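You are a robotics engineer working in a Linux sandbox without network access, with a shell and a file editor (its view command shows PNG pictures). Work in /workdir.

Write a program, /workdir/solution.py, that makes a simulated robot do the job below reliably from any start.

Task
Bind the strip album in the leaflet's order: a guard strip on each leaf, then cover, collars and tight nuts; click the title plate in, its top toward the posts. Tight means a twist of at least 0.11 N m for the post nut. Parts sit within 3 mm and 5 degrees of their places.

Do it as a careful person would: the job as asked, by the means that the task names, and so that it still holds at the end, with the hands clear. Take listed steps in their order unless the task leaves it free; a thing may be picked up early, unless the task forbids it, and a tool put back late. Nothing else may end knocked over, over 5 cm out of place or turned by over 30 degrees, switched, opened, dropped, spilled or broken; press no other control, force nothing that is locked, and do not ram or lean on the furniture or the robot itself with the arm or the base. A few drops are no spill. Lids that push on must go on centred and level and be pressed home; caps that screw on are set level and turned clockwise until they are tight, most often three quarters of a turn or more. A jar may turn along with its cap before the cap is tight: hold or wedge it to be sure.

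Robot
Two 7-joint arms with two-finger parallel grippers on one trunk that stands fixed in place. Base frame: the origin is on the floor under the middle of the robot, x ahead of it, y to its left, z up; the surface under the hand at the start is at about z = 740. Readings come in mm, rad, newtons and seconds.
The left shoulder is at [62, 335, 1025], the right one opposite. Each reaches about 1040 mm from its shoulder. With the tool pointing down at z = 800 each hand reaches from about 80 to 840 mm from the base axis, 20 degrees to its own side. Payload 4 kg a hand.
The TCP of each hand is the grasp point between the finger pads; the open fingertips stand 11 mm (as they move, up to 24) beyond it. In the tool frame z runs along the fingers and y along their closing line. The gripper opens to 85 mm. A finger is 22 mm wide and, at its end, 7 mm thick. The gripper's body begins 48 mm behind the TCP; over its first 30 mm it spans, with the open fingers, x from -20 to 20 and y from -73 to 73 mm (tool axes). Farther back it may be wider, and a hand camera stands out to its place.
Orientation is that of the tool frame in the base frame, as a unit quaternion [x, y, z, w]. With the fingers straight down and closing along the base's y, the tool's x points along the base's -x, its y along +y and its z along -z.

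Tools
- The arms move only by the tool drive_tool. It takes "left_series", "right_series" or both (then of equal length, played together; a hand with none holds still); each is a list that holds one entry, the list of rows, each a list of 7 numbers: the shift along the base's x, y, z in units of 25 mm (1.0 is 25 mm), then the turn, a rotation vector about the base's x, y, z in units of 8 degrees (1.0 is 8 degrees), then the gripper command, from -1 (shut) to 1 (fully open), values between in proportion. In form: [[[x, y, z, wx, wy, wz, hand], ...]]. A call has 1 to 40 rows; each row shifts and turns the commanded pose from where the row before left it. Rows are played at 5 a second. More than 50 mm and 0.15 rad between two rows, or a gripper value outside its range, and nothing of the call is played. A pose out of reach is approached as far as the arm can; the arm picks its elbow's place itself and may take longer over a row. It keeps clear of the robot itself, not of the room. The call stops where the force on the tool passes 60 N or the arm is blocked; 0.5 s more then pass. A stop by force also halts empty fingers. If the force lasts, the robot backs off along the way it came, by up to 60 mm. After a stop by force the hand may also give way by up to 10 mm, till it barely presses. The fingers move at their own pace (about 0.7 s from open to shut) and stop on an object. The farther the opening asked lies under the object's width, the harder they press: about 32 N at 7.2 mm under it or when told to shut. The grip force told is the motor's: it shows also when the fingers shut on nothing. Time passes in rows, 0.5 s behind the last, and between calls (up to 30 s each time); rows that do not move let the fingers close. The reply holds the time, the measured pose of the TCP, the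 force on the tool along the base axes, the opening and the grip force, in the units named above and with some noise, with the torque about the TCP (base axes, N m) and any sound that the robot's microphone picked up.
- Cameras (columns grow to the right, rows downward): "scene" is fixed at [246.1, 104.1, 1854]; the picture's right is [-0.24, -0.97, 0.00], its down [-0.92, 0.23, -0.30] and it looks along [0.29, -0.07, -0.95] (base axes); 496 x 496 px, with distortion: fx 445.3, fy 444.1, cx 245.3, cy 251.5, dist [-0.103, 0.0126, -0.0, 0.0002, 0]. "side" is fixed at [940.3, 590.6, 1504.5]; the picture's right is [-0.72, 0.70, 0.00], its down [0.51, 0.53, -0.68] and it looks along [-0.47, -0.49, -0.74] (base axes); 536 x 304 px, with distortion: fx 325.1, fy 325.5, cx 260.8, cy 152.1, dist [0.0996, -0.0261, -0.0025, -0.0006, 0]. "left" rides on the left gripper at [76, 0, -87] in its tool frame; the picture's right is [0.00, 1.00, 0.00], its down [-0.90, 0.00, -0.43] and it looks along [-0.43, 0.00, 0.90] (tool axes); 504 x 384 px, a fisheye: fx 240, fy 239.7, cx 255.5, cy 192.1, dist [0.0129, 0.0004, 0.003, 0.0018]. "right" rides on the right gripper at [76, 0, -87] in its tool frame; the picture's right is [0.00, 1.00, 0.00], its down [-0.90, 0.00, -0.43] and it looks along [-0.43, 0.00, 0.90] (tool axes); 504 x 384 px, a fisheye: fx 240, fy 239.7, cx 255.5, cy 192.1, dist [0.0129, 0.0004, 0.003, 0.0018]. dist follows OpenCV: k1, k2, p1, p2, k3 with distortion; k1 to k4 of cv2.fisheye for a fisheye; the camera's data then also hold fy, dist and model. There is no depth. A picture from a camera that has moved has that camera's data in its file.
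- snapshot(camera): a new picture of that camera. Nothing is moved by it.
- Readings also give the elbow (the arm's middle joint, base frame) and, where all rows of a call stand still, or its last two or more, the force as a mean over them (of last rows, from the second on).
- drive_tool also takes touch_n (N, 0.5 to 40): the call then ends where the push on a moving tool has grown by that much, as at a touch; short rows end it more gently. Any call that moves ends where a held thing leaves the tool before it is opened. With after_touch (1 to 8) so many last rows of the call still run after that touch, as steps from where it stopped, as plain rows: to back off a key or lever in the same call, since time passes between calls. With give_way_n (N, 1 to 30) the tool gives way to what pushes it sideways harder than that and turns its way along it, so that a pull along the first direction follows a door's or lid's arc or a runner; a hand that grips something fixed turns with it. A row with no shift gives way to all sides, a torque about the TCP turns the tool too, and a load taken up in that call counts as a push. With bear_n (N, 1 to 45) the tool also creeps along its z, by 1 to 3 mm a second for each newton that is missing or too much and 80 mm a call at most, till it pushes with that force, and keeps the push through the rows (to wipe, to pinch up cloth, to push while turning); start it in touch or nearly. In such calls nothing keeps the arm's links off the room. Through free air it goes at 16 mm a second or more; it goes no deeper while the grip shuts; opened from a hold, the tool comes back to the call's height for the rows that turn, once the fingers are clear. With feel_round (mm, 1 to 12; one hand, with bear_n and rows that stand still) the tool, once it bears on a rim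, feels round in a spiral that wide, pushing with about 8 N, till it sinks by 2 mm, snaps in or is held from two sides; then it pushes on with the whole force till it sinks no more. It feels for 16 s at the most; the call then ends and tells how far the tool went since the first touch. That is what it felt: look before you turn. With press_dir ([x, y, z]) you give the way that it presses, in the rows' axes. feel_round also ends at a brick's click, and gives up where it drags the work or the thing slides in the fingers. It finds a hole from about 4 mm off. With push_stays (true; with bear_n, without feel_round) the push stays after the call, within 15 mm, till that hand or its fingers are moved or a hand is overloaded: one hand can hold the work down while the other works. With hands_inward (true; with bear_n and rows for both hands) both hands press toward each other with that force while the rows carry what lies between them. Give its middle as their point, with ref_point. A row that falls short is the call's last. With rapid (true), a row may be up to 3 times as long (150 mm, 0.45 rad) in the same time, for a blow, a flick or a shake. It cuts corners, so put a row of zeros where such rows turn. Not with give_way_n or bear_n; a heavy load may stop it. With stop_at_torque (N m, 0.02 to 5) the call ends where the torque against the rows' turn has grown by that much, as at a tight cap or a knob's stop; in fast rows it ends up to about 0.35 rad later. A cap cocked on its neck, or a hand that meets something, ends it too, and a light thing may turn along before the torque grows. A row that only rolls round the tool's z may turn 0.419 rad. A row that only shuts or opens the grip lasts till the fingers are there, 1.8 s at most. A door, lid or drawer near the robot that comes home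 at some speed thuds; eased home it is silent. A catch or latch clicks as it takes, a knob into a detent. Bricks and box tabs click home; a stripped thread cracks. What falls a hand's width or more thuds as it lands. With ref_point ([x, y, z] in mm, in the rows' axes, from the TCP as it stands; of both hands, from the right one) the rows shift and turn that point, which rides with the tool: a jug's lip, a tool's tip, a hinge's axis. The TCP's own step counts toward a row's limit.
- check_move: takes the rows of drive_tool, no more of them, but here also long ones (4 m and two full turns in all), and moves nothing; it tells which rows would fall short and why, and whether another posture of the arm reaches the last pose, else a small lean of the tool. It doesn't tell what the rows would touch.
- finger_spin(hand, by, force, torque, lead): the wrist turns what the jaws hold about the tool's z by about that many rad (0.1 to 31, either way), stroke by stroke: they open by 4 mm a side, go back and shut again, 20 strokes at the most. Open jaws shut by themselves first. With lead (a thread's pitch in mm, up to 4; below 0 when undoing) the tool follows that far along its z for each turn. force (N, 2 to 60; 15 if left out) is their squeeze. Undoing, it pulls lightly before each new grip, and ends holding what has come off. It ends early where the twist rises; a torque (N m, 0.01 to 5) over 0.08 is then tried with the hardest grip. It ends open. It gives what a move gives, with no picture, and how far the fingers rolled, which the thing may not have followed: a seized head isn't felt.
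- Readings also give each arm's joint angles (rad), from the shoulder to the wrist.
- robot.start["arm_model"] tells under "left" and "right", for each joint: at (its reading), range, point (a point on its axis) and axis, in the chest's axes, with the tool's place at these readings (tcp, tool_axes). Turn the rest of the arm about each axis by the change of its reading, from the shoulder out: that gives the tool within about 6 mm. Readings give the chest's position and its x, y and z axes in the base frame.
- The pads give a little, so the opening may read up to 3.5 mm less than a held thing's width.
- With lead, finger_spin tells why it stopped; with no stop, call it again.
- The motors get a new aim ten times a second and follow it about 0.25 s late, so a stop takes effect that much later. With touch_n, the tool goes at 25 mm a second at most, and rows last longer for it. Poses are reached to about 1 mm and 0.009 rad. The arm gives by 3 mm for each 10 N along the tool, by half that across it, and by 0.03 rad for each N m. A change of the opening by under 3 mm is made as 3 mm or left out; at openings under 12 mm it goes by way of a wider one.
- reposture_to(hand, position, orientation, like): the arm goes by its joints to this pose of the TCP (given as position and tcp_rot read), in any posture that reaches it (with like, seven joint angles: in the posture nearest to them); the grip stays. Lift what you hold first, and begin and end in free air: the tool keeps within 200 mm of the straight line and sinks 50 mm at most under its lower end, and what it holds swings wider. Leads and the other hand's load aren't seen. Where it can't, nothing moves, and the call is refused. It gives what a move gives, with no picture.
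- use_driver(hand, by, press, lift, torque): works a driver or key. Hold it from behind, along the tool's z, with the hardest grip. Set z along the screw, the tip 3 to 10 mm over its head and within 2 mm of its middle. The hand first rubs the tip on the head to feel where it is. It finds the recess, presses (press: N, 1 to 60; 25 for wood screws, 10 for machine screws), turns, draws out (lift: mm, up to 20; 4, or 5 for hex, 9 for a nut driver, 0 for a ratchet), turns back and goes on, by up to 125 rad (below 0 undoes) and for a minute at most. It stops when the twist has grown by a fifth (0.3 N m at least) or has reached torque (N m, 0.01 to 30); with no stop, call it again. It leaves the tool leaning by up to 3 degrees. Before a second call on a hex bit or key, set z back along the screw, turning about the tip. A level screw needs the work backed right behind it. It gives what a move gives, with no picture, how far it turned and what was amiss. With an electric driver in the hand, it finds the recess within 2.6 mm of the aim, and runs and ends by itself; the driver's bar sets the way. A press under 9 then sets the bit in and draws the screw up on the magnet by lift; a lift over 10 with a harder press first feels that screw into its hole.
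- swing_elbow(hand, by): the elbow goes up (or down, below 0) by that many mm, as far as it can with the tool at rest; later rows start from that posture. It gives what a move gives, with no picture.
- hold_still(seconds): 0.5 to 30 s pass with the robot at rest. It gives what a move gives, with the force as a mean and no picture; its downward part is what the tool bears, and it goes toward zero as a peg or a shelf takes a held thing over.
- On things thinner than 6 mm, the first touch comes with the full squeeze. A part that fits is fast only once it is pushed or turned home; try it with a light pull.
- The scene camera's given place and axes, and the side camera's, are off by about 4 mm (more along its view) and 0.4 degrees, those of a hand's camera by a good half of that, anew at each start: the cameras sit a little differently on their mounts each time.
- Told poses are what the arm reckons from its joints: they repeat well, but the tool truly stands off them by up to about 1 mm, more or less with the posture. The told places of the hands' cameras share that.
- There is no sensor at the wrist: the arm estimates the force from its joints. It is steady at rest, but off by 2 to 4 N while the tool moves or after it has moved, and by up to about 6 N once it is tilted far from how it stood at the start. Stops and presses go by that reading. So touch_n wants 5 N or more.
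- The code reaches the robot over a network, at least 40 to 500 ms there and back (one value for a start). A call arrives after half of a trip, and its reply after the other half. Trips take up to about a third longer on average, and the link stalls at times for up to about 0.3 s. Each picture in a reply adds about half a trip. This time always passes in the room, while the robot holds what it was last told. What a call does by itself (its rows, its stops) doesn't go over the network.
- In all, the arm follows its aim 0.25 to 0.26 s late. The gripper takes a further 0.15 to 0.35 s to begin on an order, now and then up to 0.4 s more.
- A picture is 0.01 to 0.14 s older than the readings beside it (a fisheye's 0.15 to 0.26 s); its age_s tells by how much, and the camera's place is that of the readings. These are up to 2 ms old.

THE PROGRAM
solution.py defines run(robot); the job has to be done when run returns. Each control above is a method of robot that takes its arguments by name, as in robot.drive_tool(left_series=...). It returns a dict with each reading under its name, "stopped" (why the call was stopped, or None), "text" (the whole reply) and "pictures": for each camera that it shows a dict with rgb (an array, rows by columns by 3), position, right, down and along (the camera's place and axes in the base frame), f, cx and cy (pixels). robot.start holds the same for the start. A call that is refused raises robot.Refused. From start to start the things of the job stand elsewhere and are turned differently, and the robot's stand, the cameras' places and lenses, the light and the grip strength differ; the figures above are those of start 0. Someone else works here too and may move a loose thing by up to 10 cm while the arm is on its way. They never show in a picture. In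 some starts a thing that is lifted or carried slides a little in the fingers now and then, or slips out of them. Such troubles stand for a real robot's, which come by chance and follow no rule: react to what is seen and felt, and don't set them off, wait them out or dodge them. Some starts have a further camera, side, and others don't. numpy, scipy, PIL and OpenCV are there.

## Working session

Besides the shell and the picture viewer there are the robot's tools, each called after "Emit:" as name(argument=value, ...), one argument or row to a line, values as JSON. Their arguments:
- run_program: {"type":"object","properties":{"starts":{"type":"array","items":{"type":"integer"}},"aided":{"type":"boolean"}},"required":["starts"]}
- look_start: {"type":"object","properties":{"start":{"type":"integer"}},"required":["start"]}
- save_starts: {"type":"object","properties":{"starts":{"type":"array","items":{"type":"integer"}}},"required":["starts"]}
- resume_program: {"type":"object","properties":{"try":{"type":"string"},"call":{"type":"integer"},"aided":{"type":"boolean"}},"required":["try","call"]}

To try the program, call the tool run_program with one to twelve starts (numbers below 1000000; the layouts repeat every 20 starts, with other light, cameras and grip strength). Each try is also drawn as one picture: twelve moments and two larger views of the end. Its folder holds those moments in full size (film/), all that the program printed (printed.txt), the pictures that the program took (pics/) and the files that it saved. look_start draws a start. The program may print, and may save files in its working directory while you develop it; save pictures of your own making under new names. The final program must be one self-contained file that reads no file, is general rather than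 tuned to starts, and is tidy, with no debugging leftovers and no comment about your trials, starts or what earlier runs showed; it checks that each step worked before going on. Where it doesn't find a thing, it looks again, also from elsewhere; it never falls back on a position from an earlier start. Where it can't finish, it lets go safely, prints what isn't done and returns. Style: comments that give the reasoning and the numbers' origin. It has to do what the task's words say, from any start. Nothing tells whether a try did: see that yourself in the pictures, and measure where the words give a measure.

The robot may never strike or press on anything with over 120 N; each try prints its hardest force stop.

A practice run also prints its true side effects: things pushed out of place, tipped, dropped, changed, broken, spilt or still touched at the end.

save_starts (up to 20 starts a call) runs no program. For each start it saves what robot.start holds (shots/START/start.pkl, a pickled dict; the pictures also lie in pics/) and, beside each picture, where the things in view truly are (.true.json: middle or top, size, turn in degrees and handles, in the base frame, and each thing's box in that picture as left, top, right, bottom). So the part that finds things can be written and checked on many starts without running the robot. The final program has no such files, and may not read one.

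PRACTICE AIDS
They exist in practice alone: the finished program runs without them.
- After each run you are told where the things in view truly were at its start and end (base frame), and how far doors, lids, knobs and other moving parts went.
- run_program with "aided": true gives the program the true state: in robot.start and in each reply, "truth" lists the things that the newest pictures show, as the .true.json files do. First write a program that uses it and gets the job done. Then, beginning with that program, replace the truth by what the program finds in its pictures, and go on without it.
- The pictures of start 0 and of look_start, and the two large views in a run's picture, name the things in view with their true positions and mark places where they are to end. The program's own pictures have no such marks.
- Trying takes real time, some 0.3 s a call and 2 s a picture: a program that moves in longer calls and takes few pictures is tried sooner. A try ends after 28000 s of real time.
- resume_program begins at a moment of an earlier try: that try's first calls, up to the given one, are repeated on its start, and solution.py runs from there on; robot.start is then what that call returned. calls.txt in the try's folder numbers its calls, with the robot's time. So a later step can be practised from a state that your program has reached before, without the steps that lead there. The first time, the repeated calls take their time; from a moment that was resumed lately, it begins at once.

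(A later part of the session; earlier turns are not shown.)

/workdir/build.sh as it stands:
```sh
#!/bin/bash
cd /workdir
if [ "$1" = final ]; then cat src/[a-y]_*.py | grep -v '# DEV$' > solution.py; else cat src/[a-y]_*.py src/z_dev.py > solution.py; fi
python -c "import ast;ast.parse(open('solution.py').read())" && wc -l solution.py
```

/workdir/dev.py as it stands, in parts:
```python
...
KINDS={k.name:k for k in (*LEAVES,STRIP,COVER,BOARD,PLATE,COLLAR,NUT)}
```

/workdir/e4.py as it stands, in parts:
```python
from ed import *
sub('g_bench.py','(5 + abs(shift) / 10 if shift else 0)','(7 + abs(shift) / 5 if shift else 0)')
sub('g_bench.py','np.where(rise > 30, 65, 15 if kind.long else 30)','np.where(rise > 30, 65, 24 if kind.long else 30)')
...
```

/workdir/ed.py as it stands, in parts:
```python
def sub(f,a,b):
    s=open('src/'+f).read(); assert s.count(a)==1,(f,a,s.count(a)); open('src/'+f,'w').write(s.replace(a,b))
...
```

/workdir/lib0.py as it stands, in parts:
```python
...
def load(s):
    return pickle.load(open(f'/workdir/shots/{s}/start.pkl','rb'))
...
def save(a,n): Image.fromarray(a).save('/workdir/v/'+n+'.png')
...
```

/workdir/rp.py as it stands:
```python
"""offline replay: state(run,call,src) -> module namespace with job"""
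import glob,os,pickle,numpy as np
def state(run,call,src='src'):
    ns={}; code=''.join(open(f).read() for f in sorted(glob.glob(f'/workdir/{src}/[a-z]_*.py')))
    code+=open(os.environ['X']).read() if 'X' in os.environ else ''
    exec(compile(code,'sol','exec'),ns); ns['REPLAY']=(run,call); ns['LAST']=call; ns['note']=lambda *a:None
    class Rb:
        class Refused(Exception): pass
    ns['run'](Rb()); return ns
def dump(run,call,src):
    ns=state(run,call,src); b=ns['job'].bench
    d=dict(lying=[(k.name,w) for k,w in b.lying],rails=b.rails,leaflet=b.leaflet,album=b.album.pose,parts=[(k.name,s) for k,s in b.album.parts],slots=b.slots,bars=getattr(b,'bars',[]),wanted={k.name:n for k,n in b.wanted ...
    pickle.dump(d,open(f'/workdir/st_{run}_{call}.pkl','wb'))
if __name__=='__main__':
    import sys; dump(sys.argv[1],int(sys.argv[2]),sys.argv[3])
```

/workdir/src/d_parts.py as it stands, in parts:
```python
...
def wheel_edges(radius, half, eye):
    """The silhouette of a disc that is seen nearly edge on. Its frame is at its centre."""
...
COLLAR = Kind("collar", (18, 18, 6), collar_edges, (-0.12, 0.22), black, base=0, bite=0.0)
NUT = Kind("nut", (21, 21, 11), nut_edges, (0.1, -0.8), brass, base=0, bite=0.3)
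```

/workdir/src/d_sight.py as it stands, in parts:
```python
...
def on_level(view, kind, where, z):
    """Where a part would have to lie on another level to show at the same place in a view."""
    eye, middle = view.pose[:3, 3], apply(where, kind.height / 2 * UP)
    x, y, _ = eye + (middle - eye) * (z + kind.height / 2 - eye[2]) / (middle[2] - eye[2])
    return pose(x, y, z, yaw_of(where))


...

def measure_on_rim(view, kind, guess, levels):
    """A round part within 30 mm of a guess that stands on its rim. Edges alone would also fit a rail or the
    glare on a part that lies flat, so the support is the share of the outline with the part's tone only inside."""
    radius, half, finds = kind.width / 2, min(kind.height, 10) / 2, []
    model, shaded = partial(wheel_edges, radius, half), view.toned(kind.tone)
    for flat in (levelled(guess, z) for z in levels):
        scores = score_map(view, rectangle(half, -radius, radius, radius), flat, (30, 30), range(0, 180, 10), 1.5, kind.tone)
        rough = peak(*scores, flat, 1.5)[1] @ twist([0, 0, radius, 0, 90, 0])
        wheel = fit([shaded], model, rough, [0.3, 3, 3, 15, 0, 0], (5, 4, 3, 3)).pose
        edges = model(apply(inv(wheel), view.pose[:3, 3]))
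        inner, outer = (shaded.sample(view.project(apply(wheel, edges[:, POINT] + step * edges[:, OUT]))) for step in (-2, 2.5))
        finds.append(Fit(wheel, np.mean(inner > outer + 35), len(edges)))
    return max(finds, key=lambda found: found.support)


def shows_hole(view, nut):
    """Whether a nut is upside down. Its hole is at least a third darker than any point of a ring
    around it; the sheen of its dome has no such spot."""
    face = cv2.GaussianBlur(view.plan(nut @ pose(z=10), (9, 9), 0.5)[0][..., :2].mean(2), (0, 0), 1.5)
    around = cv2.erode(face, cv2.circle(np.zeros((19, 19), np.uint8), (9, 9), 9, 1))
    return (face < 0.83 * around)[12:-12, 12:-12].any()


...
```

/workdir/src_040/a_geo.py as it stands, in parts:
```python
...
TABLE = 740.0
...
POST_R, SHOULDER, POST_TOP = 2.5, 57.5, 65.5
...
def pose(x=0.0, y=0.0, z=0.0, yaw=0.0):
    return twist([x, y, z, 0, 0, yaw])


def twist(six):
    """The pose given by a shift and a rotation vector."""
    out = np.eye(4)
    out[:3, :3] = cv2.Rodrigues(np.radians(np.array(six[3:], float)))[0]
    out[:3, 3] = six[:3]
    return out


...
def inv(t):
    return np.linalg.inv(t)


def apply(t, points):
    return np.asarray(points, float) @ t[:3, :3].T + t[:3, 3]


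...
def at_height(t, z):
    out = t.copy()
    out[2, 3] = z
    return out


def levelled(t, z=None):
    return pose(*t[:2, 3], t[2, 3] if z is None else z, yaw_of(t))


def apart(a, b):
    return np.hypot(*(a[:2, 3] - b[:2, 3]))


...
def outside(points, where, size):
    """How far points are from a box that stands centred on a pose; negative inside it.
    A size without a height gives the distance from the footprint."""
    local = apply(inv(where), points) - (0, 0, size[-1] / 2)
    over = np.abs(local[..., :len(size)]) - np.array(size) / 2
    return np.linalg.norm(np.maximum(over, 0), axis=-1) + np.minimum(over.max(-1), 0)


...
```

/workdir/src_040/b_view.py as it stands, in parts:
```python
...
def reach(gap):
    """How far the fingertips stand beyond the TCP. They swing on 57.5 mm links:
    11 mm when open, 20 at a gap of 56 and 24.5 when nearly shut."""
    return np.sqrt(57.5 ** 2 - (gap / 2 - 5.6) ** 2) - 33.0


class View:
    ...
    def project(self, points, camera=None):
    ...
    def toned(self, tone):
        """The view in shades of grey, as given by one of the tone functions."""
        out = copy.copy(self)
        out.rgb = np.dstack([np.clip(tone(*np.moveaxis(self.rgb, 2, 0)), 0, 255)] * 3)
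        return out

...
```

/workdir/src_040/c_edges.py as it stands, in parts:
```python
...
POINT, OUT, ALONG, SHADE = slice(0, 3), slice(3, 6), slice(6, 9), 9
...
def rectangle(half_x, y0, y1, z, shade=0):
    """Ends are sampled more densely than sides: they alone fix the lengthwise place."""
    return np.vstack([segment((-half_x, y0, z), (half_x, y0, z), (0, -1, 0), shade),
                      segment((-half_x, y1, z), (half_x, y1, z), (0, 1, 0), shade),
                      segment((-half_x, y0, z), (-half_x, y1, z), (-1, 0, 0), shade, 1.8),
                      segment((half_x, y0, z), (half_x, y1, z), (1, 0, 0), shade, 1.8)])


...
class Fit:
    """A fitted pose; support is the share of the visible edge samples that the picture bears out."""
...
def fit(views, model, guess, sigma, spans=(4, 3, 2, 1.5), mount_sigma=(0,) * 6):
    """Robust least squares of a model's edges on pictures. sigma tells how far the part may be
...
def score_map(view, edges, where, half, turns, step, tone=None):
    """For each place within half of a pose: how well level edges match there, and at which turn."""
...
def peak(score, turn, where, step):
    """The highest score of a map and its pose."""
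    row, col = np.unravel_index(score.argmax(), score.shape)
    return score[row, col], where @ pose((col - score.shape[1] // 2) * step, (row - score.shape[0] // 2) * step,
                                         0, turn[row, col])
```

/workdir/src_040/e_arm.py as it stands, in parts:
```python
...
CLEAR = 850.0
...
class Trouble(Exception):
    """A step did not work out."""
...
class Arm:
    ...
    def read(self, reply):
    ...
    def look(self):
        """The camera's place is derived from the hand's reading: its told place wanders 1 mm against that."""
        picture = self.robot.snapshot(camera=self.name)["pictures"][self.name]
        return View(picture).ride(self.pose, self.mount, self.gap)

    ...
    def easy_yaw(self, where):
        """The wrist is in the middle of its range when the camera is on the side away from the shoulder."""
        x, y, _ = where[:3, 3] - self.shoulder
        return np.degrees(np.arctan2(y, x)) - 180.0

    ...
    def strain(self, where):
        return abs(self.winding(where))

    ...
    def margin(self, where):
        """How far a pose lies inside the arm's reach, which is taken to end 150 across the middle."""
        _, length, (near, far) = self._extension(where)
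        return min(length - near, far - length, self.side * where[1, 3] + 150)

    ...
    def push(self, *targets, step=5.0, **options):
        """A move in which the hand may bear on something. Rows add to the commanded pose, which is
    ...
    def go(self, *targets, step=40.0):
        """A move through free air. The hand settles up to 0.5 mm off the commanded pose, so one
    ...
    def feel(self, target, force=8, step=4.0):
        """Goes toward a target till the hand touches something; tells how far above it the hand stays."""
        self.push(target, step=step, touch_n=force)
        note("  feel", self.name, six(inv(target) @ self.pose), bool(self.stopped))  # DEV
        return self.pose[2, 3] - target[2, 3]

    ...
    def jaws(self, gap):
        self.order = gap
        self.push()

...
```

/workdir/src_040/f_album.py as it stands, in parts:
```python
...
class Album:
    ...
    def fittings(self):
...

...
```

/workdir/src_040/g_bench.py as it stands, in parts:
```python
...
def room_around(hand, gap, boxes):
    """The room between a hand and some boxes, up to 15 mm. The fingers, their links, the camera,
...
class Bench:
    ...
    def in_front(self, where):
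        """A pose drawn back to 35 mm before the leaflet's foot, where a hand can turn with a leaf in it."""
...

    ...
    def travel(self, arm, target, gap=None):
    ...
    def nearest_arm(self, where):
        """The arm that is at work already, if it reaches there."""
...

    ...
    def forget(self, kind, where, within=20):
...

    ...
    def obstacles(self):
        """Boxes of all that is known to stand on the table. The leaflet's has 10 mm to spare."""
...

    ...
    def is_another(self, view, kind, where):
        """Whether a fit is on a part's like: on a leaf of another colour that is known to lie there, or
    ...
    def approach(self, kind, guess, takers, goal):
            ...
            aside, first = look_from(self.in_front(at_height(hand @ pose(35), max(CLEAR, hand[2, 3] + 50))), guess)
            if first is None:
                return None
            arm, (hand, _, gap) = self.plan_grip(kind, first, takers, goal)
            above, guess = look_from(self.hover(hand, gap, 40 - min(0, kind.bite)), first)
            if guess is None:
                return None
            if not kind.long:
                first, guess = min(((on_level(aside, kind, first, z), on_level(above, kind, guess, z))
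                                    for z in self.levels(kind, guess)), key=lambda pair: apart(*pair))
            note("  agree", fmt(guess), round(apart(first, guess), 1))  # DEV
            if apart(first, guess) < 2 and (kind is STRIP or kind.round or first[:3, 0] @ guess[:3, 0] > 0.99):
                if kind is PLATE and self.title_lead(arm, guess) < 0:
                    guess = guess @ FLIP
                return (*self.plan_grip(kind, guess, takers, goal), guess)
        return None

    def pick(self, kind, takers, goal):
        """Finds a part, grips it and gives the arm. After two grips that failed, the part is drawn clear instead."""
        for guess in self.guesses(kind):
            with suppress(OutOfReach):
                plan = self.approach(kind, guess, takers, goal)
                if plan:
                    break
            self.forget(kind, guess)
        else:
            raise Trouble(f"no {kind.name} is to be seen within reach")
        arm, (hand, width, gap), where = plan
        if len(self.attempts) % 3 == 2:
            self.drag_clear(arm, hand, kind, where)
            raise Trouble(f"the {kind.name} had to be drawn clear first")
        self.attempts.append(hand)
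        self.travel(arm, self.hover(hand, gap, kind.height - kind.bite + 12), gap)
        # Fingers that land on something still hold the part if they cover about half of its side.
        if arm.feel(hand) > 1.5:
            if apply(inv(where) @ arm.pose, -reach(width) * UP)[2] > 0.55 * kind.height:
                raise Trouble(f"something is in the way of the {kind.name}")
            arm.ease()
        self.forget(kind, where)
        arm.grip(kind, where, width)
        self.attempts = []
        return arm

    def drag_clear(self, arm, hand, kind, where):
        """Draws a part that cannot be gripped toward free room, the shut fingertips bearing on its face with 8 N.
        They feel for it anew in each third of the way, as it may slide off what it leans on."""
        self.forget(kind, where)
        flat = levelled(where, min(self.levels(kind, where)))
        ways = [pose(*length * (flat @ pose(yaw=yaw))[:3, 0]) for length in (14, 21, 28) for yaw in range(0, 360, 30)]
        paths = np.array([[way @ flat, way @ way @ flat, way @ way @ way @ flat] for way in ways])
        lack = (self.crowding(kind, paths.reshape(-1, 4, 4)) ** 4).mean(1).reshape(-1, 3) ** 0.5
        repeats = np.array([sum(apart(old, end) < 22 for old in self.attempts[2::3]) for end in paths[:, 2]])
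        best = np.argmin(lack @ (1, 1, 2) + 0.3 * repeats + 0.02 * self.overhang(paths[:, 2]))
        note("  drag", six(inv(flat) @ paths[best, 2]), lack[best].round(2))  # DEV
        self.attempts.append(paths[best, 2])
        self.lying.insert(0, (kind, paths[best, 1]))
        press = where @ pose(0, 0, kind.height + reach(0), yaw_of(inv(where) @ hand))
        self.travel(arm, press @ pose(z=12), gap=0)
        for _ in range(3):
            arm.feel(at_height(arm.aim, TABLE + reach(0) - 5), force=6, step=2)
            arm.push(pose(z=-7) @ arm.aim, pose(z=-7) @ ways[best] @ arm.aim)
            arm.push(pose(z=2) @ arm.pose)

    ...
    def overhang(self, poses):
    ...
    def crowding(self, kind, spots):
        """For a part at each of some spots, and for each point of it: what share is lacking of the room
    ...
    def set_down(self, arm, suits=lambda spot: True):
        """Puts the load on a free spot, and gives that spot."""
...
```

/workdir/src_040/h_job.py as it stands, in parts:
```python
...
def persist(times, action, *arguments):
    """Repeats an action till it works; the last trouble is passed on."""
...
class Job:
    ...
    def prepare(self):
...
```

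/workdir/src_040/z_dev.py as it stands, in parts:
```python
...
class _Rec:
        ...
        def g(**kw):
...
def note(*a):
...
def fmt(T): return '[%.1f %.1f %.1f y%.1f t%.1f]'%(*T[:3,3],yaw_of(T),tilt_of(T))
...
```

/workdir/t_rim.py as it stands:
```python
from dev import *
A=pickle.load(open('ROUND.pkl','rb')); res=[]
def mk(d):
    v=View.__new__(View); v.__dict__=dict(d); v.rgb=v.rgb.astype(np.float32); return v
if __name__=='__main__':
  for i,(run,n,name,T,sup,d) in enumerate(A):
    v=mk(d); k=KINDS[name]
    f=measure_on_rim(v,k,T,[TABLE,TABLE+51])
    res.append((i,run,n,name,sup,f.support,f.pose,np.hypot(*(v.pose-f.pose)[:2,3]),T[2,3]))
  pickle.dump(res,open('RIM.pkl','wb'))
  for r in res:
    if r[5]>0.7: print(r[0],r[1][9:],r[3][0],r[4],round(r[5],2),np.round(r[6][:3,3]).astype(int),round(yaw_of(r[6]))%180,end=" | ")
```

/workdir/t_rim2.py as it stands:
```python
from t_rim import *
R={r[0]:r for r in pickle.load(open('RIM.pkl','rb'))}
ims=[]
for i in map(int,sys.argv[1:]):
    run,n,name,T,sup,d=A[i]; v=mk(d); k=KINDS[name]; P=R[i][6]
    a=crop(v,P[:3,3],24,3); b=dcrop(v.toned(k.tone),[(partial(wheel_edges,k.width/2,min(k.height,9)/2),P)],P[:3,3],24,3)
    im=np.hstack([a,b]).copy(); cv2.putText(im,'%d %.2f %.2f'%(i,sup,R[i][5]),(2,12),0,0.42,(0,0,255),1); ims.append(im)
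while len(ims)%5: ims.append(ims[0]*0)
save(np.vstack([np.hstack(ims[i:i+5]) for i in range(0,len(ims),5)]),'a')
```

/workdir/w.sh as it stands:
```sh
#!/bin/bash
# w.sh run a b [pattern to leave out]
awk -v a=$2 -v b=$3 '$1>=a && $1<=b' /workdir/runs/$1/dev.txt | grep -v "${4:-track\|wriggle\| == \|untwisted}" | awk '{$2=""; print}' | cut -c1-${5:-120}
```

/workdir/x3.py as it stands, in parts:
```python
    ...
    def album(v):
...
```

```bash
cd /workdir && cat > t_rim3.py <<'E'
from t_rim import *
R=pickle.load(open('RIM.pkl','rb'))
ST={67,99,103,148,150,151,152,174,175,178,179,806,811,813,780,783}|{r[0] for r in R if r[1].endswith('233') and np.hypot(*(r[6][:2,3]-(533,73)))<9 and r[6][2,3]<760}
def iou(view,points):
    mask=cv2.fillConvexPoly(np.zeros_like(view.clear),cv2.convexHull(view.project(points).round().astype(np.int32)),1)>0
    near=cv2.dilate(np.uint8(mask),np.ones((15,15)))>0; g=view.rgb[...,0]
    a,b=np.median(g[mask]),np.percentile(g[near&~mask],30)
    blob=near&(g>(a+b)/2)
    return (blob&mask).sum()/(blob|mask).sum(), a-b, np.corrcoef(mask[near],g[near])[0,1]
out=[]
for r in R:
    run,n,name,T,sup,d=A[r[0]]; v=mk(d); k=KINDS[name]; W=r[6]
    P=apply(W,wheel_edges(k.width/2,min(k.height,10)/2,apply(inv(W),v.pose[:3,3]))[:,:3])
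    out.append((r[0],r[0] in ST,k is NUT,sup,r[7],*iou(v.toned(k.tone),P),*iou(v.toned(gleam if k is NUT else k.tone),P)))
O=np.array(out,float); np.save('O.npy',O)
print('standing min/5%',O[O[:,1]>0].min(0).round(2),np.percentile(O[O[:,1]>0],10,axis=0).round(2))
for nut in (1,0):
  B=O[(O[:,1]==0)&(O[:,2]==nut)&(O[:,6]>30)&(O[:,3]<0.8)]
  for col in (5,7,8,10): print(nut,col,[(int(b[0]),float(b[3]),int(b[4]),round(float(b[col]),2)) for b in B[np.argsort(-B[:,col])[:8]]])
E
python t_rim3.py 2>&1 | tail -12
```

```text
standing min/5% [67.    1.    1.    0.28  9.97  0.62 76.75  0.61  0.45 78.64  0.53] [169.6    1.     1.     0.41  37.89   0.8   84.98   0.83   0.79  88.3    0.83]
1 5 [(710, 0.25, 73, 0.93), (731, 0.3, 73, 0.88), (703, 0.61, 73, 0.87), (682, 0.58, 73, 0.87), (370, 0.75, 78, 0.86), (173, 0.75, 96, 0.85), (360, 0.78, 78, 0.83), (927, 0.32, 75, 0.82)]
1 7 [(710, 0.25, 73, 0.92), (703, 0.61, 73, 0.91), (682, 0.58, 73, 0.9), (731, 0.3, 73, 0.89), (370, 0.75, 78, 0.87), (896, 0.78, 39, 0.86), (14, 0.22, 83, 0.86), (15, 0.78, 38, 0.86)]
1 8 [(313, 0.77, 72, 0.82), (360, 0.78, 78, 0.82), (191, 0.2, 102, 0.81), (370, 0.75, 78, 0.81), (102, 0.42, 77, 0.81), (98, 0.15, 77, 0.79), (323, 0.77, 73, 0.79), (710, 0.25, 73, 0.79)]
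1 10 [(710, 0.25, 73, 0.88), (370, 0.75, 78, 0.86), (191, 0.2, 102, 0.86), (731, 0.3, 73, 0.86), (360, 0.78, 78, 0.84), (102, 0.42, 77, 0.83), (313, 0.77, 72, 0.83), (952, 0.78, 73, 0.82)]
0 5 [(184, 0.21, 79, 0.71), (849, 0.33, 98, 0.64), (107, 0.42, 28, 0.64), (84, 0.77, 19, 0.61), (818, 0.62, 70, 0.6), (428, 0.23, 67, 0.58), (797, 0.23, 81, 0.53), (792, 0.44, 50, 0.52)]
0 7 [(849, 0.33, 98, 0.75), (184, 0.21, 79, 0.74), (818, 0.62, 70, 0.72), (797, 0.23, 81, 0.66), (428, 0.23, 67, 0.65), (107, 0.42, 28, 0.64), (84, 0.77, 19, 0.63), (156, 0.21, 66, 0.59)]
0 8 [(184, 0.21, 79, 0.71), (849, 0.33, 98, 0.64), (107, 0.42, 28, 0.64), (84, 0.77, 19, 0.61), (818, 0.62, 70, 0.6), (428, 0.23, 67, 0.58), (797, 0.23, 81, 0.53), (792, 0.44, 50, 0.52)]
0 10 [(849, 0.33, 98, 0.75), (184, 0.21, 79, 0.74), (818, 0.62, 70, 0.72), (797, 0.23, 81, 0.66), (428, 0.23, 67, 0.65), (107, 0.42, 28, 0.64), (84, 0.77, 19, 0.63), (156, 0.21, 66, 0.59)]
```

```bash
cd /workdir && python - <<'E'
import numpy as np
O=np.load('O.npy'); O=O[O[:,4]<62]
f=lambda B,c:[(int(b[0]),float(b[3]),int(b[4]),round(float(b[c]),2)) for b in B[:7]]
S=O[O[:,1]>0]; N=O[(O[:,1]==0)&(O[:,2]==1)&(O[:,3]<0.8)]
for c in (5,7,8,10):
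    print(c,'S',f(S[np.argsort(S[:,c])],c)); M=N[N[:,6]>30]; print(c,'N',f(M[np.argsort(-M[:,c])],c))
M=N[N[:,6]<=30]; print(f(M[np.argsort(-np.nan_to_num(M[:,7]))],7))
E
python t_rim2.py 780 783 811 813 67 806 896 15 923 914
```

```text
5 S [(780, 0.42, 60, 0.62), (806, 0.32, 60, 0.75), (783, 0.5, 45, 0.77), (736, 0.48, 57, 0.77), (175, 0.38, 41, 0.79), (174, 0.38, 51, 0.8), (179, 0.32, 42, 0.8)]
5 N [(896, 0.78, 39, 0.8), (914, 0.68, 42, 0.78), (15, 0.78, 38, 0.78), (86, 0.78, 39, 0.77), (215, 0.78, 40, 0.76), (933, 0.6, 42, 0.75), (842, 0.78, 14, 0.75)]
7 S [(780, 0.42, 60, 0.61), (783, 0.5, 45, 0.71), (103, 0.52, 60, 0.76), (99, 0.42, 60, 0.76), (736, 0.48, 57, 0.82), (806, 0.32, 60, 0.83), (67, 0.5, 46, 0.83)]
7 N [(896, 0.78, 39, 0.86), (15, 0.78, 38, 0.86), (914, 0.68, 42, 0.86), (86, 0.78, 39, 0.84), (215, 0.78, 40, 0.83), (933, 0.6, 42, 0.82), (974, 0.7, 39, 0.8)]
8 S [(780, 0.42, 60, 0.45), (783, 0.5, 45, 0.57), (806, 0.32, 60, 0.75), (736, 0.48, 57, 0.76), (175, 0.38, 41, 0.79), (174, 0.38, 51, 0.79), (179, 0.32, 42, 0.8)]
8 N [(15, 0.78, 38, 0.77), (896, 0.78, 39, 0.77), (86, 0.78, 39, 0.76), (914, 0.68, 42, 0.73), (201, 0.35, 47, 0.72), (933, 0.6, 42, 0.7), (215, 0.78, 40, 0.7)]
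10 S [(780, 0.42, 60, 0.53), (783, 0.5, 45, 0.66), (103, 0.52, 60, 0.75), (99, 0.42, 60, 0.76), (736, 0.48, 57, 0.83), (806, 0.32, 60, 0.83), (67, 0.5, 46, 0.84)]
10 N [(86, 0.78, 39, 0.82), (896, 0.78, 39, 0.81), (15, 0.78, 38, 0.81), (201, 0.35, 47, 0.8), (914, 0.68, 42, 0.79), (215, 0.78, 40, 0.75), (933, 0.6, 42, 0.75)]
[(876, 0.38, 17, 0.62), (881, 0.28, 39, 0.54), (879, 0.3, 60, 0.48), (368, 0.32, 58, 0.46), (882, 0.25, 40, 0.32), (539, 0.38, 21, 0.32), (553, 0.38, 22, 0.31)]
```

View /workdir/v/a.png

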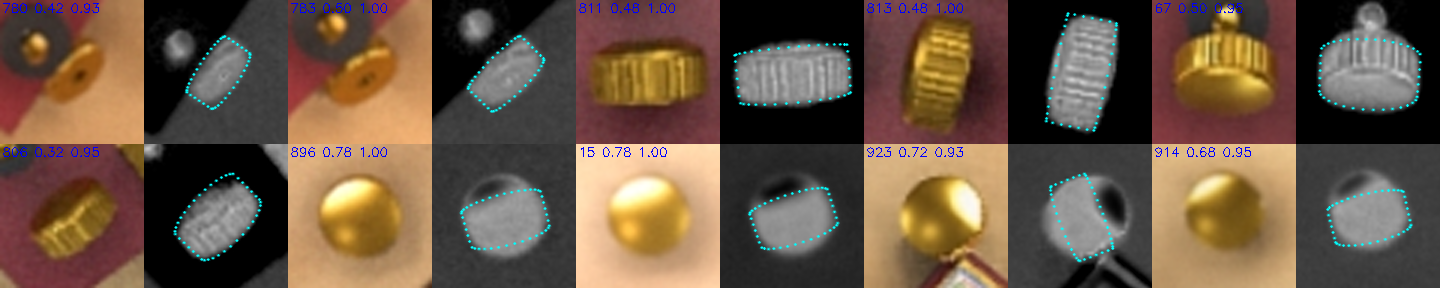

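```bash
cd /workdir && cat > e_tmp.py <<'E'
from ed import *
s=open('src/d_sight.py').read()
a=s.index('def measure_on_rim'); b=s.index('def shows_hole')
s=s[:a]+'''def overlap(shaded, points):
    """The overlap of the hull of some points with the bright patch there, as a share of both together."""
    hull = cv2.fillConvexPoly(np.zeros_like(shaded.clear), cv2.convexHull(shaded.project(points).round().astype(np.int32)), 1)
    inside, near, grey = hull > 0, cv2.dilate(hull, np.ones((15, 15))) > 0, shaded.rgb[..., 0]
    if not inside.any():
        return 0.0
    bright, dim = np.median(grey[inside]), np.percentile(grey[near & ~inside], 30)
    patch = near & (grey > max((bright + dim) / 2, dim + 30))
    return (patch & inside).sum() / (patch | inside).sum()


def measure_on_rim(view, kind, guess, levels):
    """A round part within 30 mm of a guess that stands on its rim, as a level pose with x along its axis.
    Edges alone would also fit a rail, so the support is the overlap. A nut's dome counts as 2 mm of rim."""
    radius, half, finds = kind.width / 2, min(kind.height, 10) / 2, []
    model, shaded = partial(wheel_edges, radius, half), view.toned(kind.tone)
    for z in levels:
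        flat = levelled(guess, z)
        scores = score_map(view, rectangle(half, -radius, radius, radius), flat, (30, 30), range(0, 180, 10), 1.5, kind.tone)
        rough = peak(*scores, flat, 1.5)[1] @ twist([0, 0, radius, 0, 90, 0])
        wheel = fit([shaded], model, rough, [0.3, 3, 3, 15, 0, 0], (5, 4, 3, 3)).pose
        silhouette = apply(wheel, model(apply(inv(wheel), view.pose[:3, 3]))[:, POINT])
        finds.append(Fit(levelled(wheel, z), overlap(shaded, silhouette), len(silhouette)))
    return max(finds, key=lambda found: found.support)


'''+s[b:]
open('src/d_sight.py','w').write(s)
sub('g_bench.py','''            self.forget(kind, guess)
        else:
''','''            self.forget(kind, guess)
            if kind.round and self.lay_flat(kind, guess):
                raise Trouble(f"the {kind.name} had to be laid flat first")
        else:
''')
sub('g_bench.py','''    def drag_clear(''','''    def lay_flat(self, kind, guess):
        """Tells by a look from straight above whether a round part has fallen on its rim. If so, the
        shut fingertips bear on its top with 4 N and draw it over, toward the side with more room."""
        def merit(hand):
            return min(room_around(hand, 0, self.obstacles()), 3) - apart(hand, wheel.pose) / 10 - (arm.strain(hand) / 140) ** 6

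        arm = self.nearest_arm(guess)
        self.travel(arm, self.in_front(pose(*guess[:2, 3], CLEAR, arm.easy_yaw(guess)) @ pose(70)), gap=85)
        view = arm.look()
        wheel = measure_on_rim(view, kind, guess, self.levels(kind, guess))
        note("  wheel", fmt(wheel.pose), round(wheel.support, 2))  # DEV
        if wheel.support < 0.6 or self.is_another(view, kind, wheel.pose):
            return False
        self.forget(kind, wheel.pose)
        levels = self.levels(kind, wheel.pose)
        foot = at_height(wheel.pose, min(levels))
        falls = np.array([foot @ pose(x) for x in (18, -18)])
        fall = falls[np.argmin(self.crowding(kind, falls).mean(1) + 0.002 * self.overhang(falls))]
        self.lying.insert(0, (kind, fall))
        press = max((foot @ pose(x, 0, kind.width + reach(0), yaw) for x in (0, 5, -5, 9, -9) for yaw in range(0, 360, 90)), key=merit)
        self.travel(arm, pose(z=np.ptp(levels) + 5) @ press, gap=0)
        arm.feel(pose(z=-12) @ press, force=6, step=1.5)
        arm.push(pose(z=-3) @ arm.aim, pose(z=-3) @ fall @ inv(foot) @ arm.aim, step=3)
        return True

    def drag_clear(''')
E
python e_tmp.py; cat > t_rim4.py <<'E'
from t_rim import *
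O=np.load('O.npy'); res=[]
for i,(run,n,name,T,sup,d) in enumerate(A):
    if sup>=0.68 and not O[i,1]: continue
    v=mk(d); f=measure_on_rim(v,KINDS[name],T,[TABLE,TABLE+10,TABLE+51]); W=f.pose@twist([0,0,KINDS[name].width/2,0,90,0])
    res.append((i,run,n,name,sup,f.support,W))
pickle.dump(res,open('RIM.pkl','wb'))
print(sorted(round(float(r[5]),2) for r in res if O[r[0],1])[:8])
seen=[];out=[]
for r in sorted(res,key=lambda r:-r[5]):
    if not O[r[0],1] and r[5]>0.52 and not any(s[1]==r[1] and apart(s[6],r[6])<25 for s in seen): seen.append(r); out.append(r[0])
print(*out[:35],file=open('ids','w')); print(len(out))
E
python t_rim4.py; python t_rim2.py $(cat ids)
```

```text
[0.65, 0.75, 0.77, 0.77, 0.79, 0.79, 0.79, 0.8]
47
```

View /workdir/v/a.png

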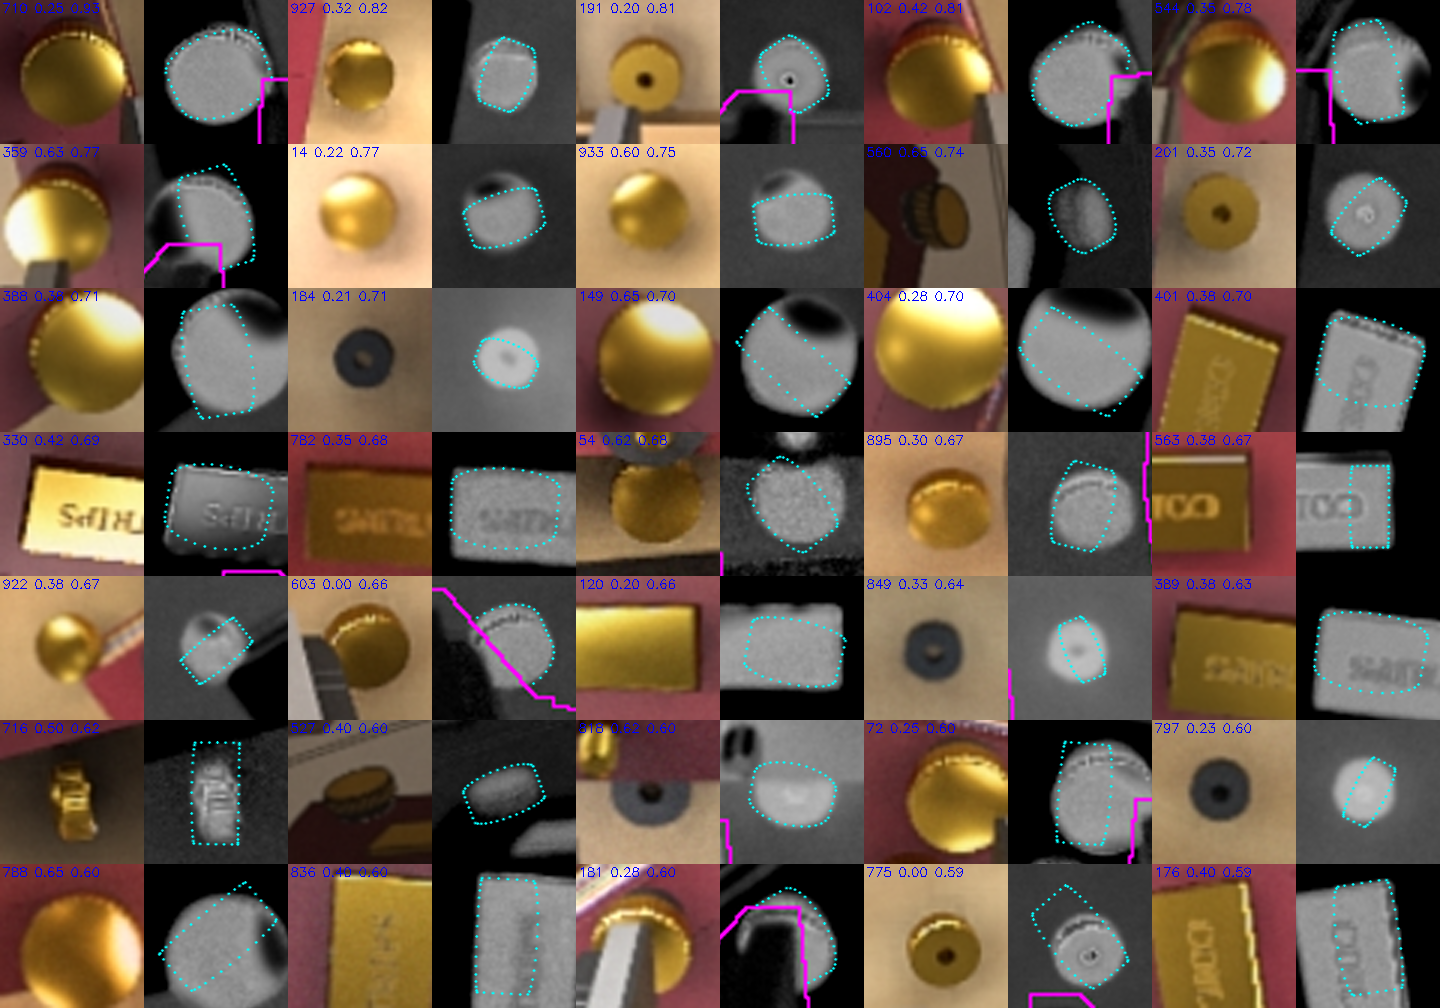

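```bash
cd /workdir && cat > e_tmp.py <<'E'
from ed import *
sub('g_bench.py','''        if wheel.support < 0.6 or self.is_another(view, kind, wheel.pose):
            return False
''','''        # A part on its rim has an overlap of 0.75 to 0.9; one that lies flat has about 0.6.
        on_album = on_level(view, kind, wheel.pose, TABLE + SHOULDER)[:3, 3]
        if wheel.support < 0.7 or any(outside(on_album, box, size[:2]) < 1 for box, size in self.album.fittings()):
            return False
''')
sub('g_bench.py','''                first, guess = min(((on_level(aside, kind, first, z), on_level(above, kind, guess, z))
                                    for z in self.levels(kind, guess)), key=lambda pair: apart(*pair))
''','''                pairs = [(on_level(aside, kind, first, z), on_level(above, kind, guess, z)) for z in self.levels(kind, guess)]
                first, guess = min(pairs, key=lambda pair: apart(*pair) + 0.5 * (pair[0][2, 3] != TABLE + kind.base))
''')
E
python e_tmp.py; for r in 036_start76 036_start77 036_start72 036_start73; do echo $r; grep "DROP\|TROUBLE\|FAILED\|== nut" runs/$r/dev.txt | tail -7 | cut -c1-60 | tr '\n' ';'; echo; done; time python rp.py 040_start233 481 src_040; ls st_*
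```

```text
036_start76
489 1040s == nut 0;561 1239s == nut 0;573 1273s DROP nut 8 17;573 1273s TROUBLE the nut is not in the fingers;573 1273s == nut 0;634 1426s TROUBLE no nut is to be seen within reach;634 1426s FAILED nut;
036_start77
602 1162s TROUBLE the nut is not in the fingers;602 1162s == nut 0;621 1196s DROP nut 12 12;621 1196s TROUBLE the nut is not in the fingers;621 1196s == nut 0;675 1296s TROUBLE no nut is to be seen within reach;675 1296s FAILED nut;
036_start72
490 990s == nut 0;503 1014s DROP nut 7 14;503 1014s TROUBLE the nut is not in the fingers;503 1014s == nut 0;588 1226s == nut 0;629 1324s TROUBLE no nut is to be seen within reach;629 1324s FAILED nut;
036_start73
619 1141s TROUBLE the nut is not in the fingers;619 1141s == nut 0;640 1183s DROP nut 4 10;640 1183s TROUBLE the nut is not in the fingers;640 1183s == nut 0;696 1298s TROUBLE no nut is to be seen within reach;696 1298s FAILED nut;
Once more: the nut is not in the fingers.
st_021_start14_127.pkl
st_021_start172_56.pkl
st_021_start17_257.pkl
st_021_start18_91.pkl
st_023_start6_43.pkl
st_036_start61_312.pkl
st_036_start64_47.pkl
st_040_start233_481.pkl
real	0m34.346s
user	0m34.176s
sys	0m0.154s
```

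```bash
cd /workdir && grep -l turn_over x*.py; cat x.sh; cat > xw.py <<'E'
import random as _rd
def stand(b,arm):
    kind=arm.load; r=kind.width/2+0.5
    def hand(spot,pitch,height=r): return spot@twist([0,0,height,0,pitch,0])@pose(z=reach(kind.width)-2)
    def stances(spot):
        turned=[pose(*spot[:3,3],arm.easy_yaw(spot)+yaw*arm.side) for yaw in (0,-25,25,-45)]
        return [t for t in turned if abs(t[1,3])<300 and all(arm.margin(e)>20 and room_around(e,26,boxes)>8 for e in (hand(t,-28),hand(t,62)))]
    boxes=b.obstacles(); spot=_rd.choice(stances(b.set_down(arm,stances)))
    b.travel(arm,hand(spot,0,25)); arm.go(hand(spot,0),hand(spot,-28),hand(spot,-28,7 if kind is NUT else 5.5)); arm.jaws(kind.width-8)
    arm.go(*(hand(spot,p,13) for p in np.linspace(-28,62,13)),hand(spot,62,11)); arm.jaws(kind.width+5)
    arm.go(hand(spot,62,40),step=5); arm.go(hand(spot,0,40)); note('STOOD',kind.name,fmt(spot))
    b.lying[0]=(kind,pose(_rd.uniform(-10,10),_rd.uniform(-10,10))@b.lying[0][1])
def experiment(job):
    b=job.bench; job.prepare()
    for kind,n in ((NUT,3),(COLLAR,2)):
        for i in range(n+1):
            arm=persist(4,b.fetch,kind,b.arms,job.album.pose); note('FETCHED',kind.name); arm.go(at_height(arm.aim,CLEAR)); arm.look()
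            if i<n: stand(b,arm)
            else: b.set_down(arm)
    note('DONE'); raise _End
LAST=300
E
./x.sh < xw.py
```

```text
xn.py
#!/bin/bash
# build with an experiment appended
cd /workdir; ./build.sh; cat >> solution.py
1945 solution.py
```

Emit:
run_program(
  starts=[81,86,92],
  aided=true,
)

```text
start 81: the program ran to its end; ended at 475 s after 218 calls; force stops 0; side effects: none; picture: runs/041_start81/film.png
truly, at the start (base frame, mm): album back board middle [490.0, -70.0, 773.0], turned -119.0 degrees; yellow album leaf middle [684.0, -258.0, 753.0], turned -89.0 degrees; guard strip middle [449.0, 303.0, 752.0], turned -90.0 degrees; blue album leaf middle [502.0, 124.0, 753.0], turned -104.0 degrees; guard strip middle [494.0, 303.0, 752.0], turned -90.0 degrees; red album leaf middle [597.0, -261.0, 753.0], turned -89.0 degrees; guard strip middle [539.0, 303.0, 752.0], turned -90.0 degrees; green album leaf middle [671.0, 83.0, 753.0], turned -104.0 degrees; guard strip middle [584.0, 303.0, 752.0], turned -90.0 degrees; orange album leaf middle [510.0, -263.0, 753.0], turned -89.0 degrees; guard strip middle [629.0, 303.0, 752.0], turned -90.0 degrees; purple album leaf middle [586.0, 103.0, 753.0], turned -104.0 degrees; guard strip middle [674.0, 303.0, 752.0], turned -90.0 degrees; album cover middle [498.0, -459.0, 753.0], turned -105.0 degrees; post collar middle [353.0, 279.0, 743.0], turned -127.0 degrees; post collar middle [639.0, -25.0, 743.0], turned -99.0 degrees
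truly, at the end (base frame, mm): album back board middle [490.0, -70.0, 773.0], turned -119.0 degrees; yellow album leaf middle [684.0, -258.0, 753.0], turned -89.0 degrees; guard strip middle [449.0, 303.0, 752.0], turned -90.0 degrees; blue album leaf middle [502.0, 124.0, 753.0], turned -104.0 degrees; guard strip middle [494.0, 303.0, 752.0], turned -90.0 degrees; red album leaf middle [597.0, -261.0, 753.0], turned -89.0 degrees; guard strip middle [539.0, 303.0, 752.0], turned -90.0 degrees; green album leaf middle [671.0, 83.0, 753.0], turned -104.0 degrees; guard strip middle [584.0, 303.0, 752.0], turned -90.0 degrees; orange album leaf middle [510.0, -263.0, 753.0], turned -89.0 degrees; guard strip middle [629.0, 303.0, 752.0], turned -90.0 degrees; purple album leaf middle [586.0, 103.0, 753.0], turned -104.0 degrees; guard strip middle [674.0, 303.0, 752.0], turned -90.0 degrees; album cover middle [498.0, -459.0, 753.0], turned -105.0 degrees; post collar middle [353.0, 279.0, 743.0], turned -127.0 degrees; post collar middle [639.0, -25.0, 743.0], turned -99.0 degrees
Once more: the nut had to be laid flat first.
Once more: the nut had to be laid flat first.
Once more: the nut had to be laid flat first.
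Once more: the left arm fell short.
Once more: the nut had to be laid flat first.
Stopped: the nut had to be laid flat first. Not done: yellow leaf, guard strip, blue leaf, guard strip, red leaf, guard strip, green leaf, guard strip, orange leaf, guard strip, purple leaf, guard strip, cover, title plate, collar, collar, nut, nut.

start 86: the program ran to its end; ended at 322 s after 122 calls; force stops 0; side effects: none; picture: runs/041_start86/film.png
truly, at the start (base frame, mm): album back board middle [603.0, 26.0, 773.0], turned 77.0 degrees; yellow album leaf middle [645.0, -158.0, 753.0], turned -89.0 degrees; guard strip middle [509.0, 419.0, 752.0], turned -100.0 degrees; blue album leaf middle [501.0, 201.0, 753.0], turned -91.0 degrees; guard strip middle [553.0, 412.0, 752.0], turned -100.0 degrees; red album leaf middle [558.0, -160.0, 753.0], turned -89.0 degrees; guard strip middle [598.0, 404.0, 752.0], turned -100.0 degrees; green album leaf middle [675.0, 198.0, 753.0], turned -91.0 degrees; guard strip middle [642.0, 396.0, 752.0], turned -100.0 degrees; orange album leaf middle [471.0, -161.0, 753.0], turned -89.0 degrees; guard strip middle [686.0, 389.0, 752.0], turned -100.0 degrees; purple album leaf middle [588.0, 200.0, 753.0], turned -91.0 degrees; guard strip middle [731.0, 381.0, 752.0], turned -100.0 degrees; album cover middle [743.0, -349.0, 753.0], turned -117.0 degrees; post collar middle [585.0, -261.0, 743.0], turned -155.0 degrees; post collar middle [435.0, 202.0, 743.0], turned -135.0 degrees
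truly, at the end (base frame, mm): album back board middle [603.0, 26.0, 773.0], turned 77.0 degrees; yellow album leaf middle [645.0, -158.0, 753.0], turned -89.0 degrees; guard strip middle [509.0, 419.0, 752.0], turned -100.0 degrees; blue album leaf middle [502.0, 202.0, 753.0], turned -91.0 degrees; guard strip middle [553.0, 412.0, 752.0], turned -100.0 degrees; red album leaf middle [558.0, -160.0, 753.0], turned -89.0 degrees; guard strip middle [598.0, 404.0, 752.0], turned -100.0 degrees; green album leaf middle [675.0, 198.0, 753.0], turned -91.0 degrees; guard strip middle [642.0, 396.0, 752.0], turned -100.0 degrees; orange album leaf middle [471.0, -161.0, 753.0], turned -89.0 degrees; guard strip middle [686.0, 389.0, 752.0], turned -100.0 degrees; purple album leaf middle [588.0, 200.0, 753.0], turned -91.0 degrees; guard strip middle [731.0, 381.0, 752.0], turned -100.0 degrees; album cover middle [743.0, -349.0, 753.0], turned -117.0 degrees; post collar middle [585.0, -261.0, 743.0], turned -155.0 degrees; post collar middle [435.0, 202.0, 743.0], turned -135.0 degrees
Once more: the nut had to be laid flat first.
Once more: the nut had to be laid flat first.
Once more: the nut had to be laid flat first.
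Stopped: the nut had to be laid flat first. Not done: yellow leaf, guard strip, blue leaf, guard strip, red leaf, guard strip, green leaf, guard strip, orange leaf, guard strip, purple leaf, guard strip, cover, title plate, collar, collar, nut, nut.

start 92: the program ran to its end; ended at 262 s after 101 calls; force stops 0; side effects: none; picture: runs/041_start92/film.png
truly, at the start (base frame, mm): album back board middle [697.0, -24.0, 773.0], turned -71.0 degrees; yellow album leaf middle [690.0, -203.0, 753.0], turned -86.0 degrees; guard strip middle [554.0, 379.0, 752.0], turned -104.0 degrees; blue album leaf middle [543.0, 165.0, 753.0], turned -90.0 degrees; guard strip middle [598.0, 368.0, 752.0], turned -104.0 degrees; red album leaf middle [603.0, -208.0, 753.0], turned -86.0 degrees; guard strip middle [641.0, 357.0, 752.0], turned -104.0 degrees; green album leaf middle [717.0, 165.0, 753.0], turned -90.0 degrees; guard strip middle [685.0, 347.0, 752.0], turned -104.0 degrees; orange album leaf middle [516.0, -214.0, 753.0], turned -86.0 degrees; guard strip middle [729.0, 336.0, 752.0], turned -104.0 degrees; purple album leaf middle [630.0, 165.0, 753.0], turned -90.0 degrees; guard strip middle [772.0, 325.0, 752.0], turned -104.0 degrees; album cover middle [788.0, -379.0, 753.0], turned -81.0 degrees; post collar middle [783.0, 164.0, 743.0], turned -177.0 degrees; post collar middle [467.0, 61.0, 743.0], turned -139.0 degrees
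truly, at the end (base frame, mm): album back board middle [668.0, -10.0, 773.0], turned -72.0 degrees; yellow album leaf middle [690.0, -203.0, 753.0], turned -86.0 degrees; guard strip middle [554.0, 379.0, 752.0], turned -104.0 degrees; blue album leaf middle [543.0, 165.0, 753.0], turned -90.0 degrees; guard strip middle [598.0, 368.0, 752.0], turned -104.0 degrees; red album leaf middle [603.0, -208.0, 753.0], turned -86.0 degrees; guard strip middle [641.0, 357.0, 752.0], turned -104.0 degrees; green album leaf middle [717.0, 165.0, 753.0], turned -90.0 degrees; guard strip middle [685.0, 347.0, 752.0], turned -104.0 degrees; orange album leaf middle [516.0, -214.0, 753.0], turned -86.0 degrees; guard strip middle [729.0, 336.0, 752.0], turned -104.0 degrees; purple album leaf middle [630.0, 165.0, 753.0], turned -90.0 degrees; guard strip middle [772.0, 325.0, 752.0], turned -104.0 degrees; album cover middle [788.0, -379.0, 753.0], turned -81.0 degrees; post collar middle [783.0, 164.0, 743.0], turned -177.0 degrees; post collar middle [467.0, 61.0, 743.0], turned -139.0 degrees
Once more: the nut had to be laid flat first.
Once more: the nut had to be laid flat first.
Once more: the nut had to be laid flat first.
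Stopped: the nut had to be laid flat first. Not done: yellow leaf, guard strip, blue leaf, guard strip, red leaf, guard strip, green leaf, guard strip, orange leaf, guard strip, purple leaf, guard strip, cover, title plate, collar, collar, nut, nut.
```

```bash
cd /workdir; for s in 86 92; do n=$(grep -m1 STOOD runs/041_start$s/dev.txt | cut -d' ' -f1); ./w.sh 041_start$s $n 999 "plan\|astray" 90; echo; done;  grep "wheel\|STOOD\|FETCH\|turned\|TROUBLE" runs/041_start81/dev.txt | cut -c1-70
```

```text
58  STOOD nut [514.0 56.0 740.0 y103.3 t0.0]
61  measure nut [515.3 54.1 750.0 y149.6 t0.0] 0.32 40
63  wheel [514.7 56.7 750.0 y-79.9 t0.0] 0.61
69  around nut [(0.95, '[454.1 40.6 740.0 y-0.0 t0.0]'), (0.77, '[514.1 58.1 740.0 y-0.0 t
71  measure nut [453.5 39.7 740.0 y-0.0 t0.0] 0.88 40
73  measure nut [453.7 39.6 740.0 y-0.0 t0.0] 0.9 40
73  agree [453.7 39.6 740.0 y-0.0 t0.0] 0.2
75  feel left [-0.3 0.2 -0.4 0.2 0.1 0.2] False
76  grip left nut 20.3 [0.5 -0.0 -24.5 0.0 0.0 0.0]
77  FETCHED nut
79  set down nut [474.4 39.7 764.5 y150.2 t0.0]
81  feel left [-0.1 -0.0 0.2 0.2 0.1 0.0] False
89  STOOD nut [474.0 40.0 740.0 y169.4 t0.0]
92  measure nut [478.3 38.0 750.0 y150.2 t0.0] 0.38 40
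94  wheel [475.2 39.0 740.0 y167.7 t0.0] 0.77
96  feel left [-0.1 0.5 11.1 0.1 0.0 -0.1] True
97  TROUBLE the nut had to be laid flat first
100  measure nut [491.5 35.1 750.0 y167.7 t0.0] 0.42 40
102  wheel [488.7 36.3 740.0 y168.4 t0.0] 0.74
104  feel left [-0.5 0.2 11.3 -0.2 -0.3 0.1] True
105  TROUBLE the nut had to be laid flat first
108  measure nut [502.0 32.7 750.0 y168.4 t0.0] 0.38 40
110  wheel [499.4 33.6 740.0 y169.3 t0.0] 0.75
112  feel left [0.5 0.2 11.1 -0.1 -0.2 -0.2] True
113  TROUBLE the nut had to be laid flat first
116  measure nut [488.5 33.6 740.0 y169.3 t0.0] 0.28 40
118  wheel [487.1 36.0 740.0 y167.1 t0.0] 0.79
120  feel left [-0.5 -0.1 11.1 0.1 -0.1 -0.1] True
121  STOPPED the nut had to be laid flat first

68  STOOD nut [515.5 5.6 740.0 y119.0 t0.0]
71  measure nut [514.7 2.2 740.3 y150.0 t0.0] 0.4 40
73  wheel [514.1 2.5 740.0 y-61.7 t0.0] 0.88
75  feel left [-0.2 -0.2 11.1 0.1 0.2 0.1] True
76  TROUBLE the nut had to be laid flat first
79  measure nut [523.4 -14.5 740.0 y-61.7 t0.0] 0.4 40
81  wheel [522.5 -11.5 740.0 y-63.1 t0.0] 0.86
83  feel left [-0.4 0.2 11.3 -0.2 -0.1 -0.1] True
84  TROUBLE the nut had to be laid flat first
87  measure nut [532.1 -27.6 750.0 y-63.1 t0.0] 0.48 40
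89  wheel [531.0 -25.4 740.0 y-62.2 t0.0] 0.88
91  feel left [0.1 0.4 11.1 0.1 -0.2 -0.1] True
92  TROUBLE the nut had to be laid flat first
95  measure nut [540.6 -41.1 750.0 y-62.2 t0.0] 0.45 40
97  wheel [539.5 -39.3 740.0 y-61.4 t0.0] 0.89
99  feel left [-0.3 -0.5 11.1 -0.0 -0.0 -0.1] True
100  STOPPED the nut had to be laid flat first

42 116s FETCHED nut
54 143s STOOD nut [415.7 -29.5 740.0 y-114.2 t0.0]
59 150s   wheel [417.0 -27.7 740.0 y-110.1 t0.0] 0.69
69 163s   wheel [417.1 -27.6 740.0 y68.1 t0.0] 0.72
72 172s TROUBLE the nut had to be laid flat first
78 180s   wheel [423.2 -10.3 750.0 y70.7 t0.0] 0.65
88 192s   wheel [423.5 -10.2 740.0 y70.8 t0.0] 0.68
111 257s FETCHED nut
123 284s STOOD nut [423.7 146.5 740.0 y107.5 t0.0]
128 291s   wheel [422.2 145.0 740.0 y-76.0 t0.0] 0.87
131 302s TROUBLE the nut had to be laid flat first
147 335s   turned 19.9 [-1.059, 1.497, -0.911, 2.3, 0.93, -0.077, 1.03
151 344s   turned 20.3 [-1.066, 1.508, -0.916, 2.302, 0.827, -0.07, 1.
162 358s FETCHED nut
174 382s STOOD nut [415.7 154.5 740.0 y108.0 t0.0]
179 389s   wheel [415.9 153.7 740.0 y103.6 t0.0] 0.84
182 399s TROUBLE the nut had to be laid flat first
200 435s TROUBLE the left arm fell short
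206 445s   wheel [416.9 155.1 740.0 y-70.6 t0.0] 0.89
209 455s TROUBLE the nut had to be laid flat first
214 462s   wheel [410.2 171.2 740.0 y-72.1 t0.0] 0.89
```

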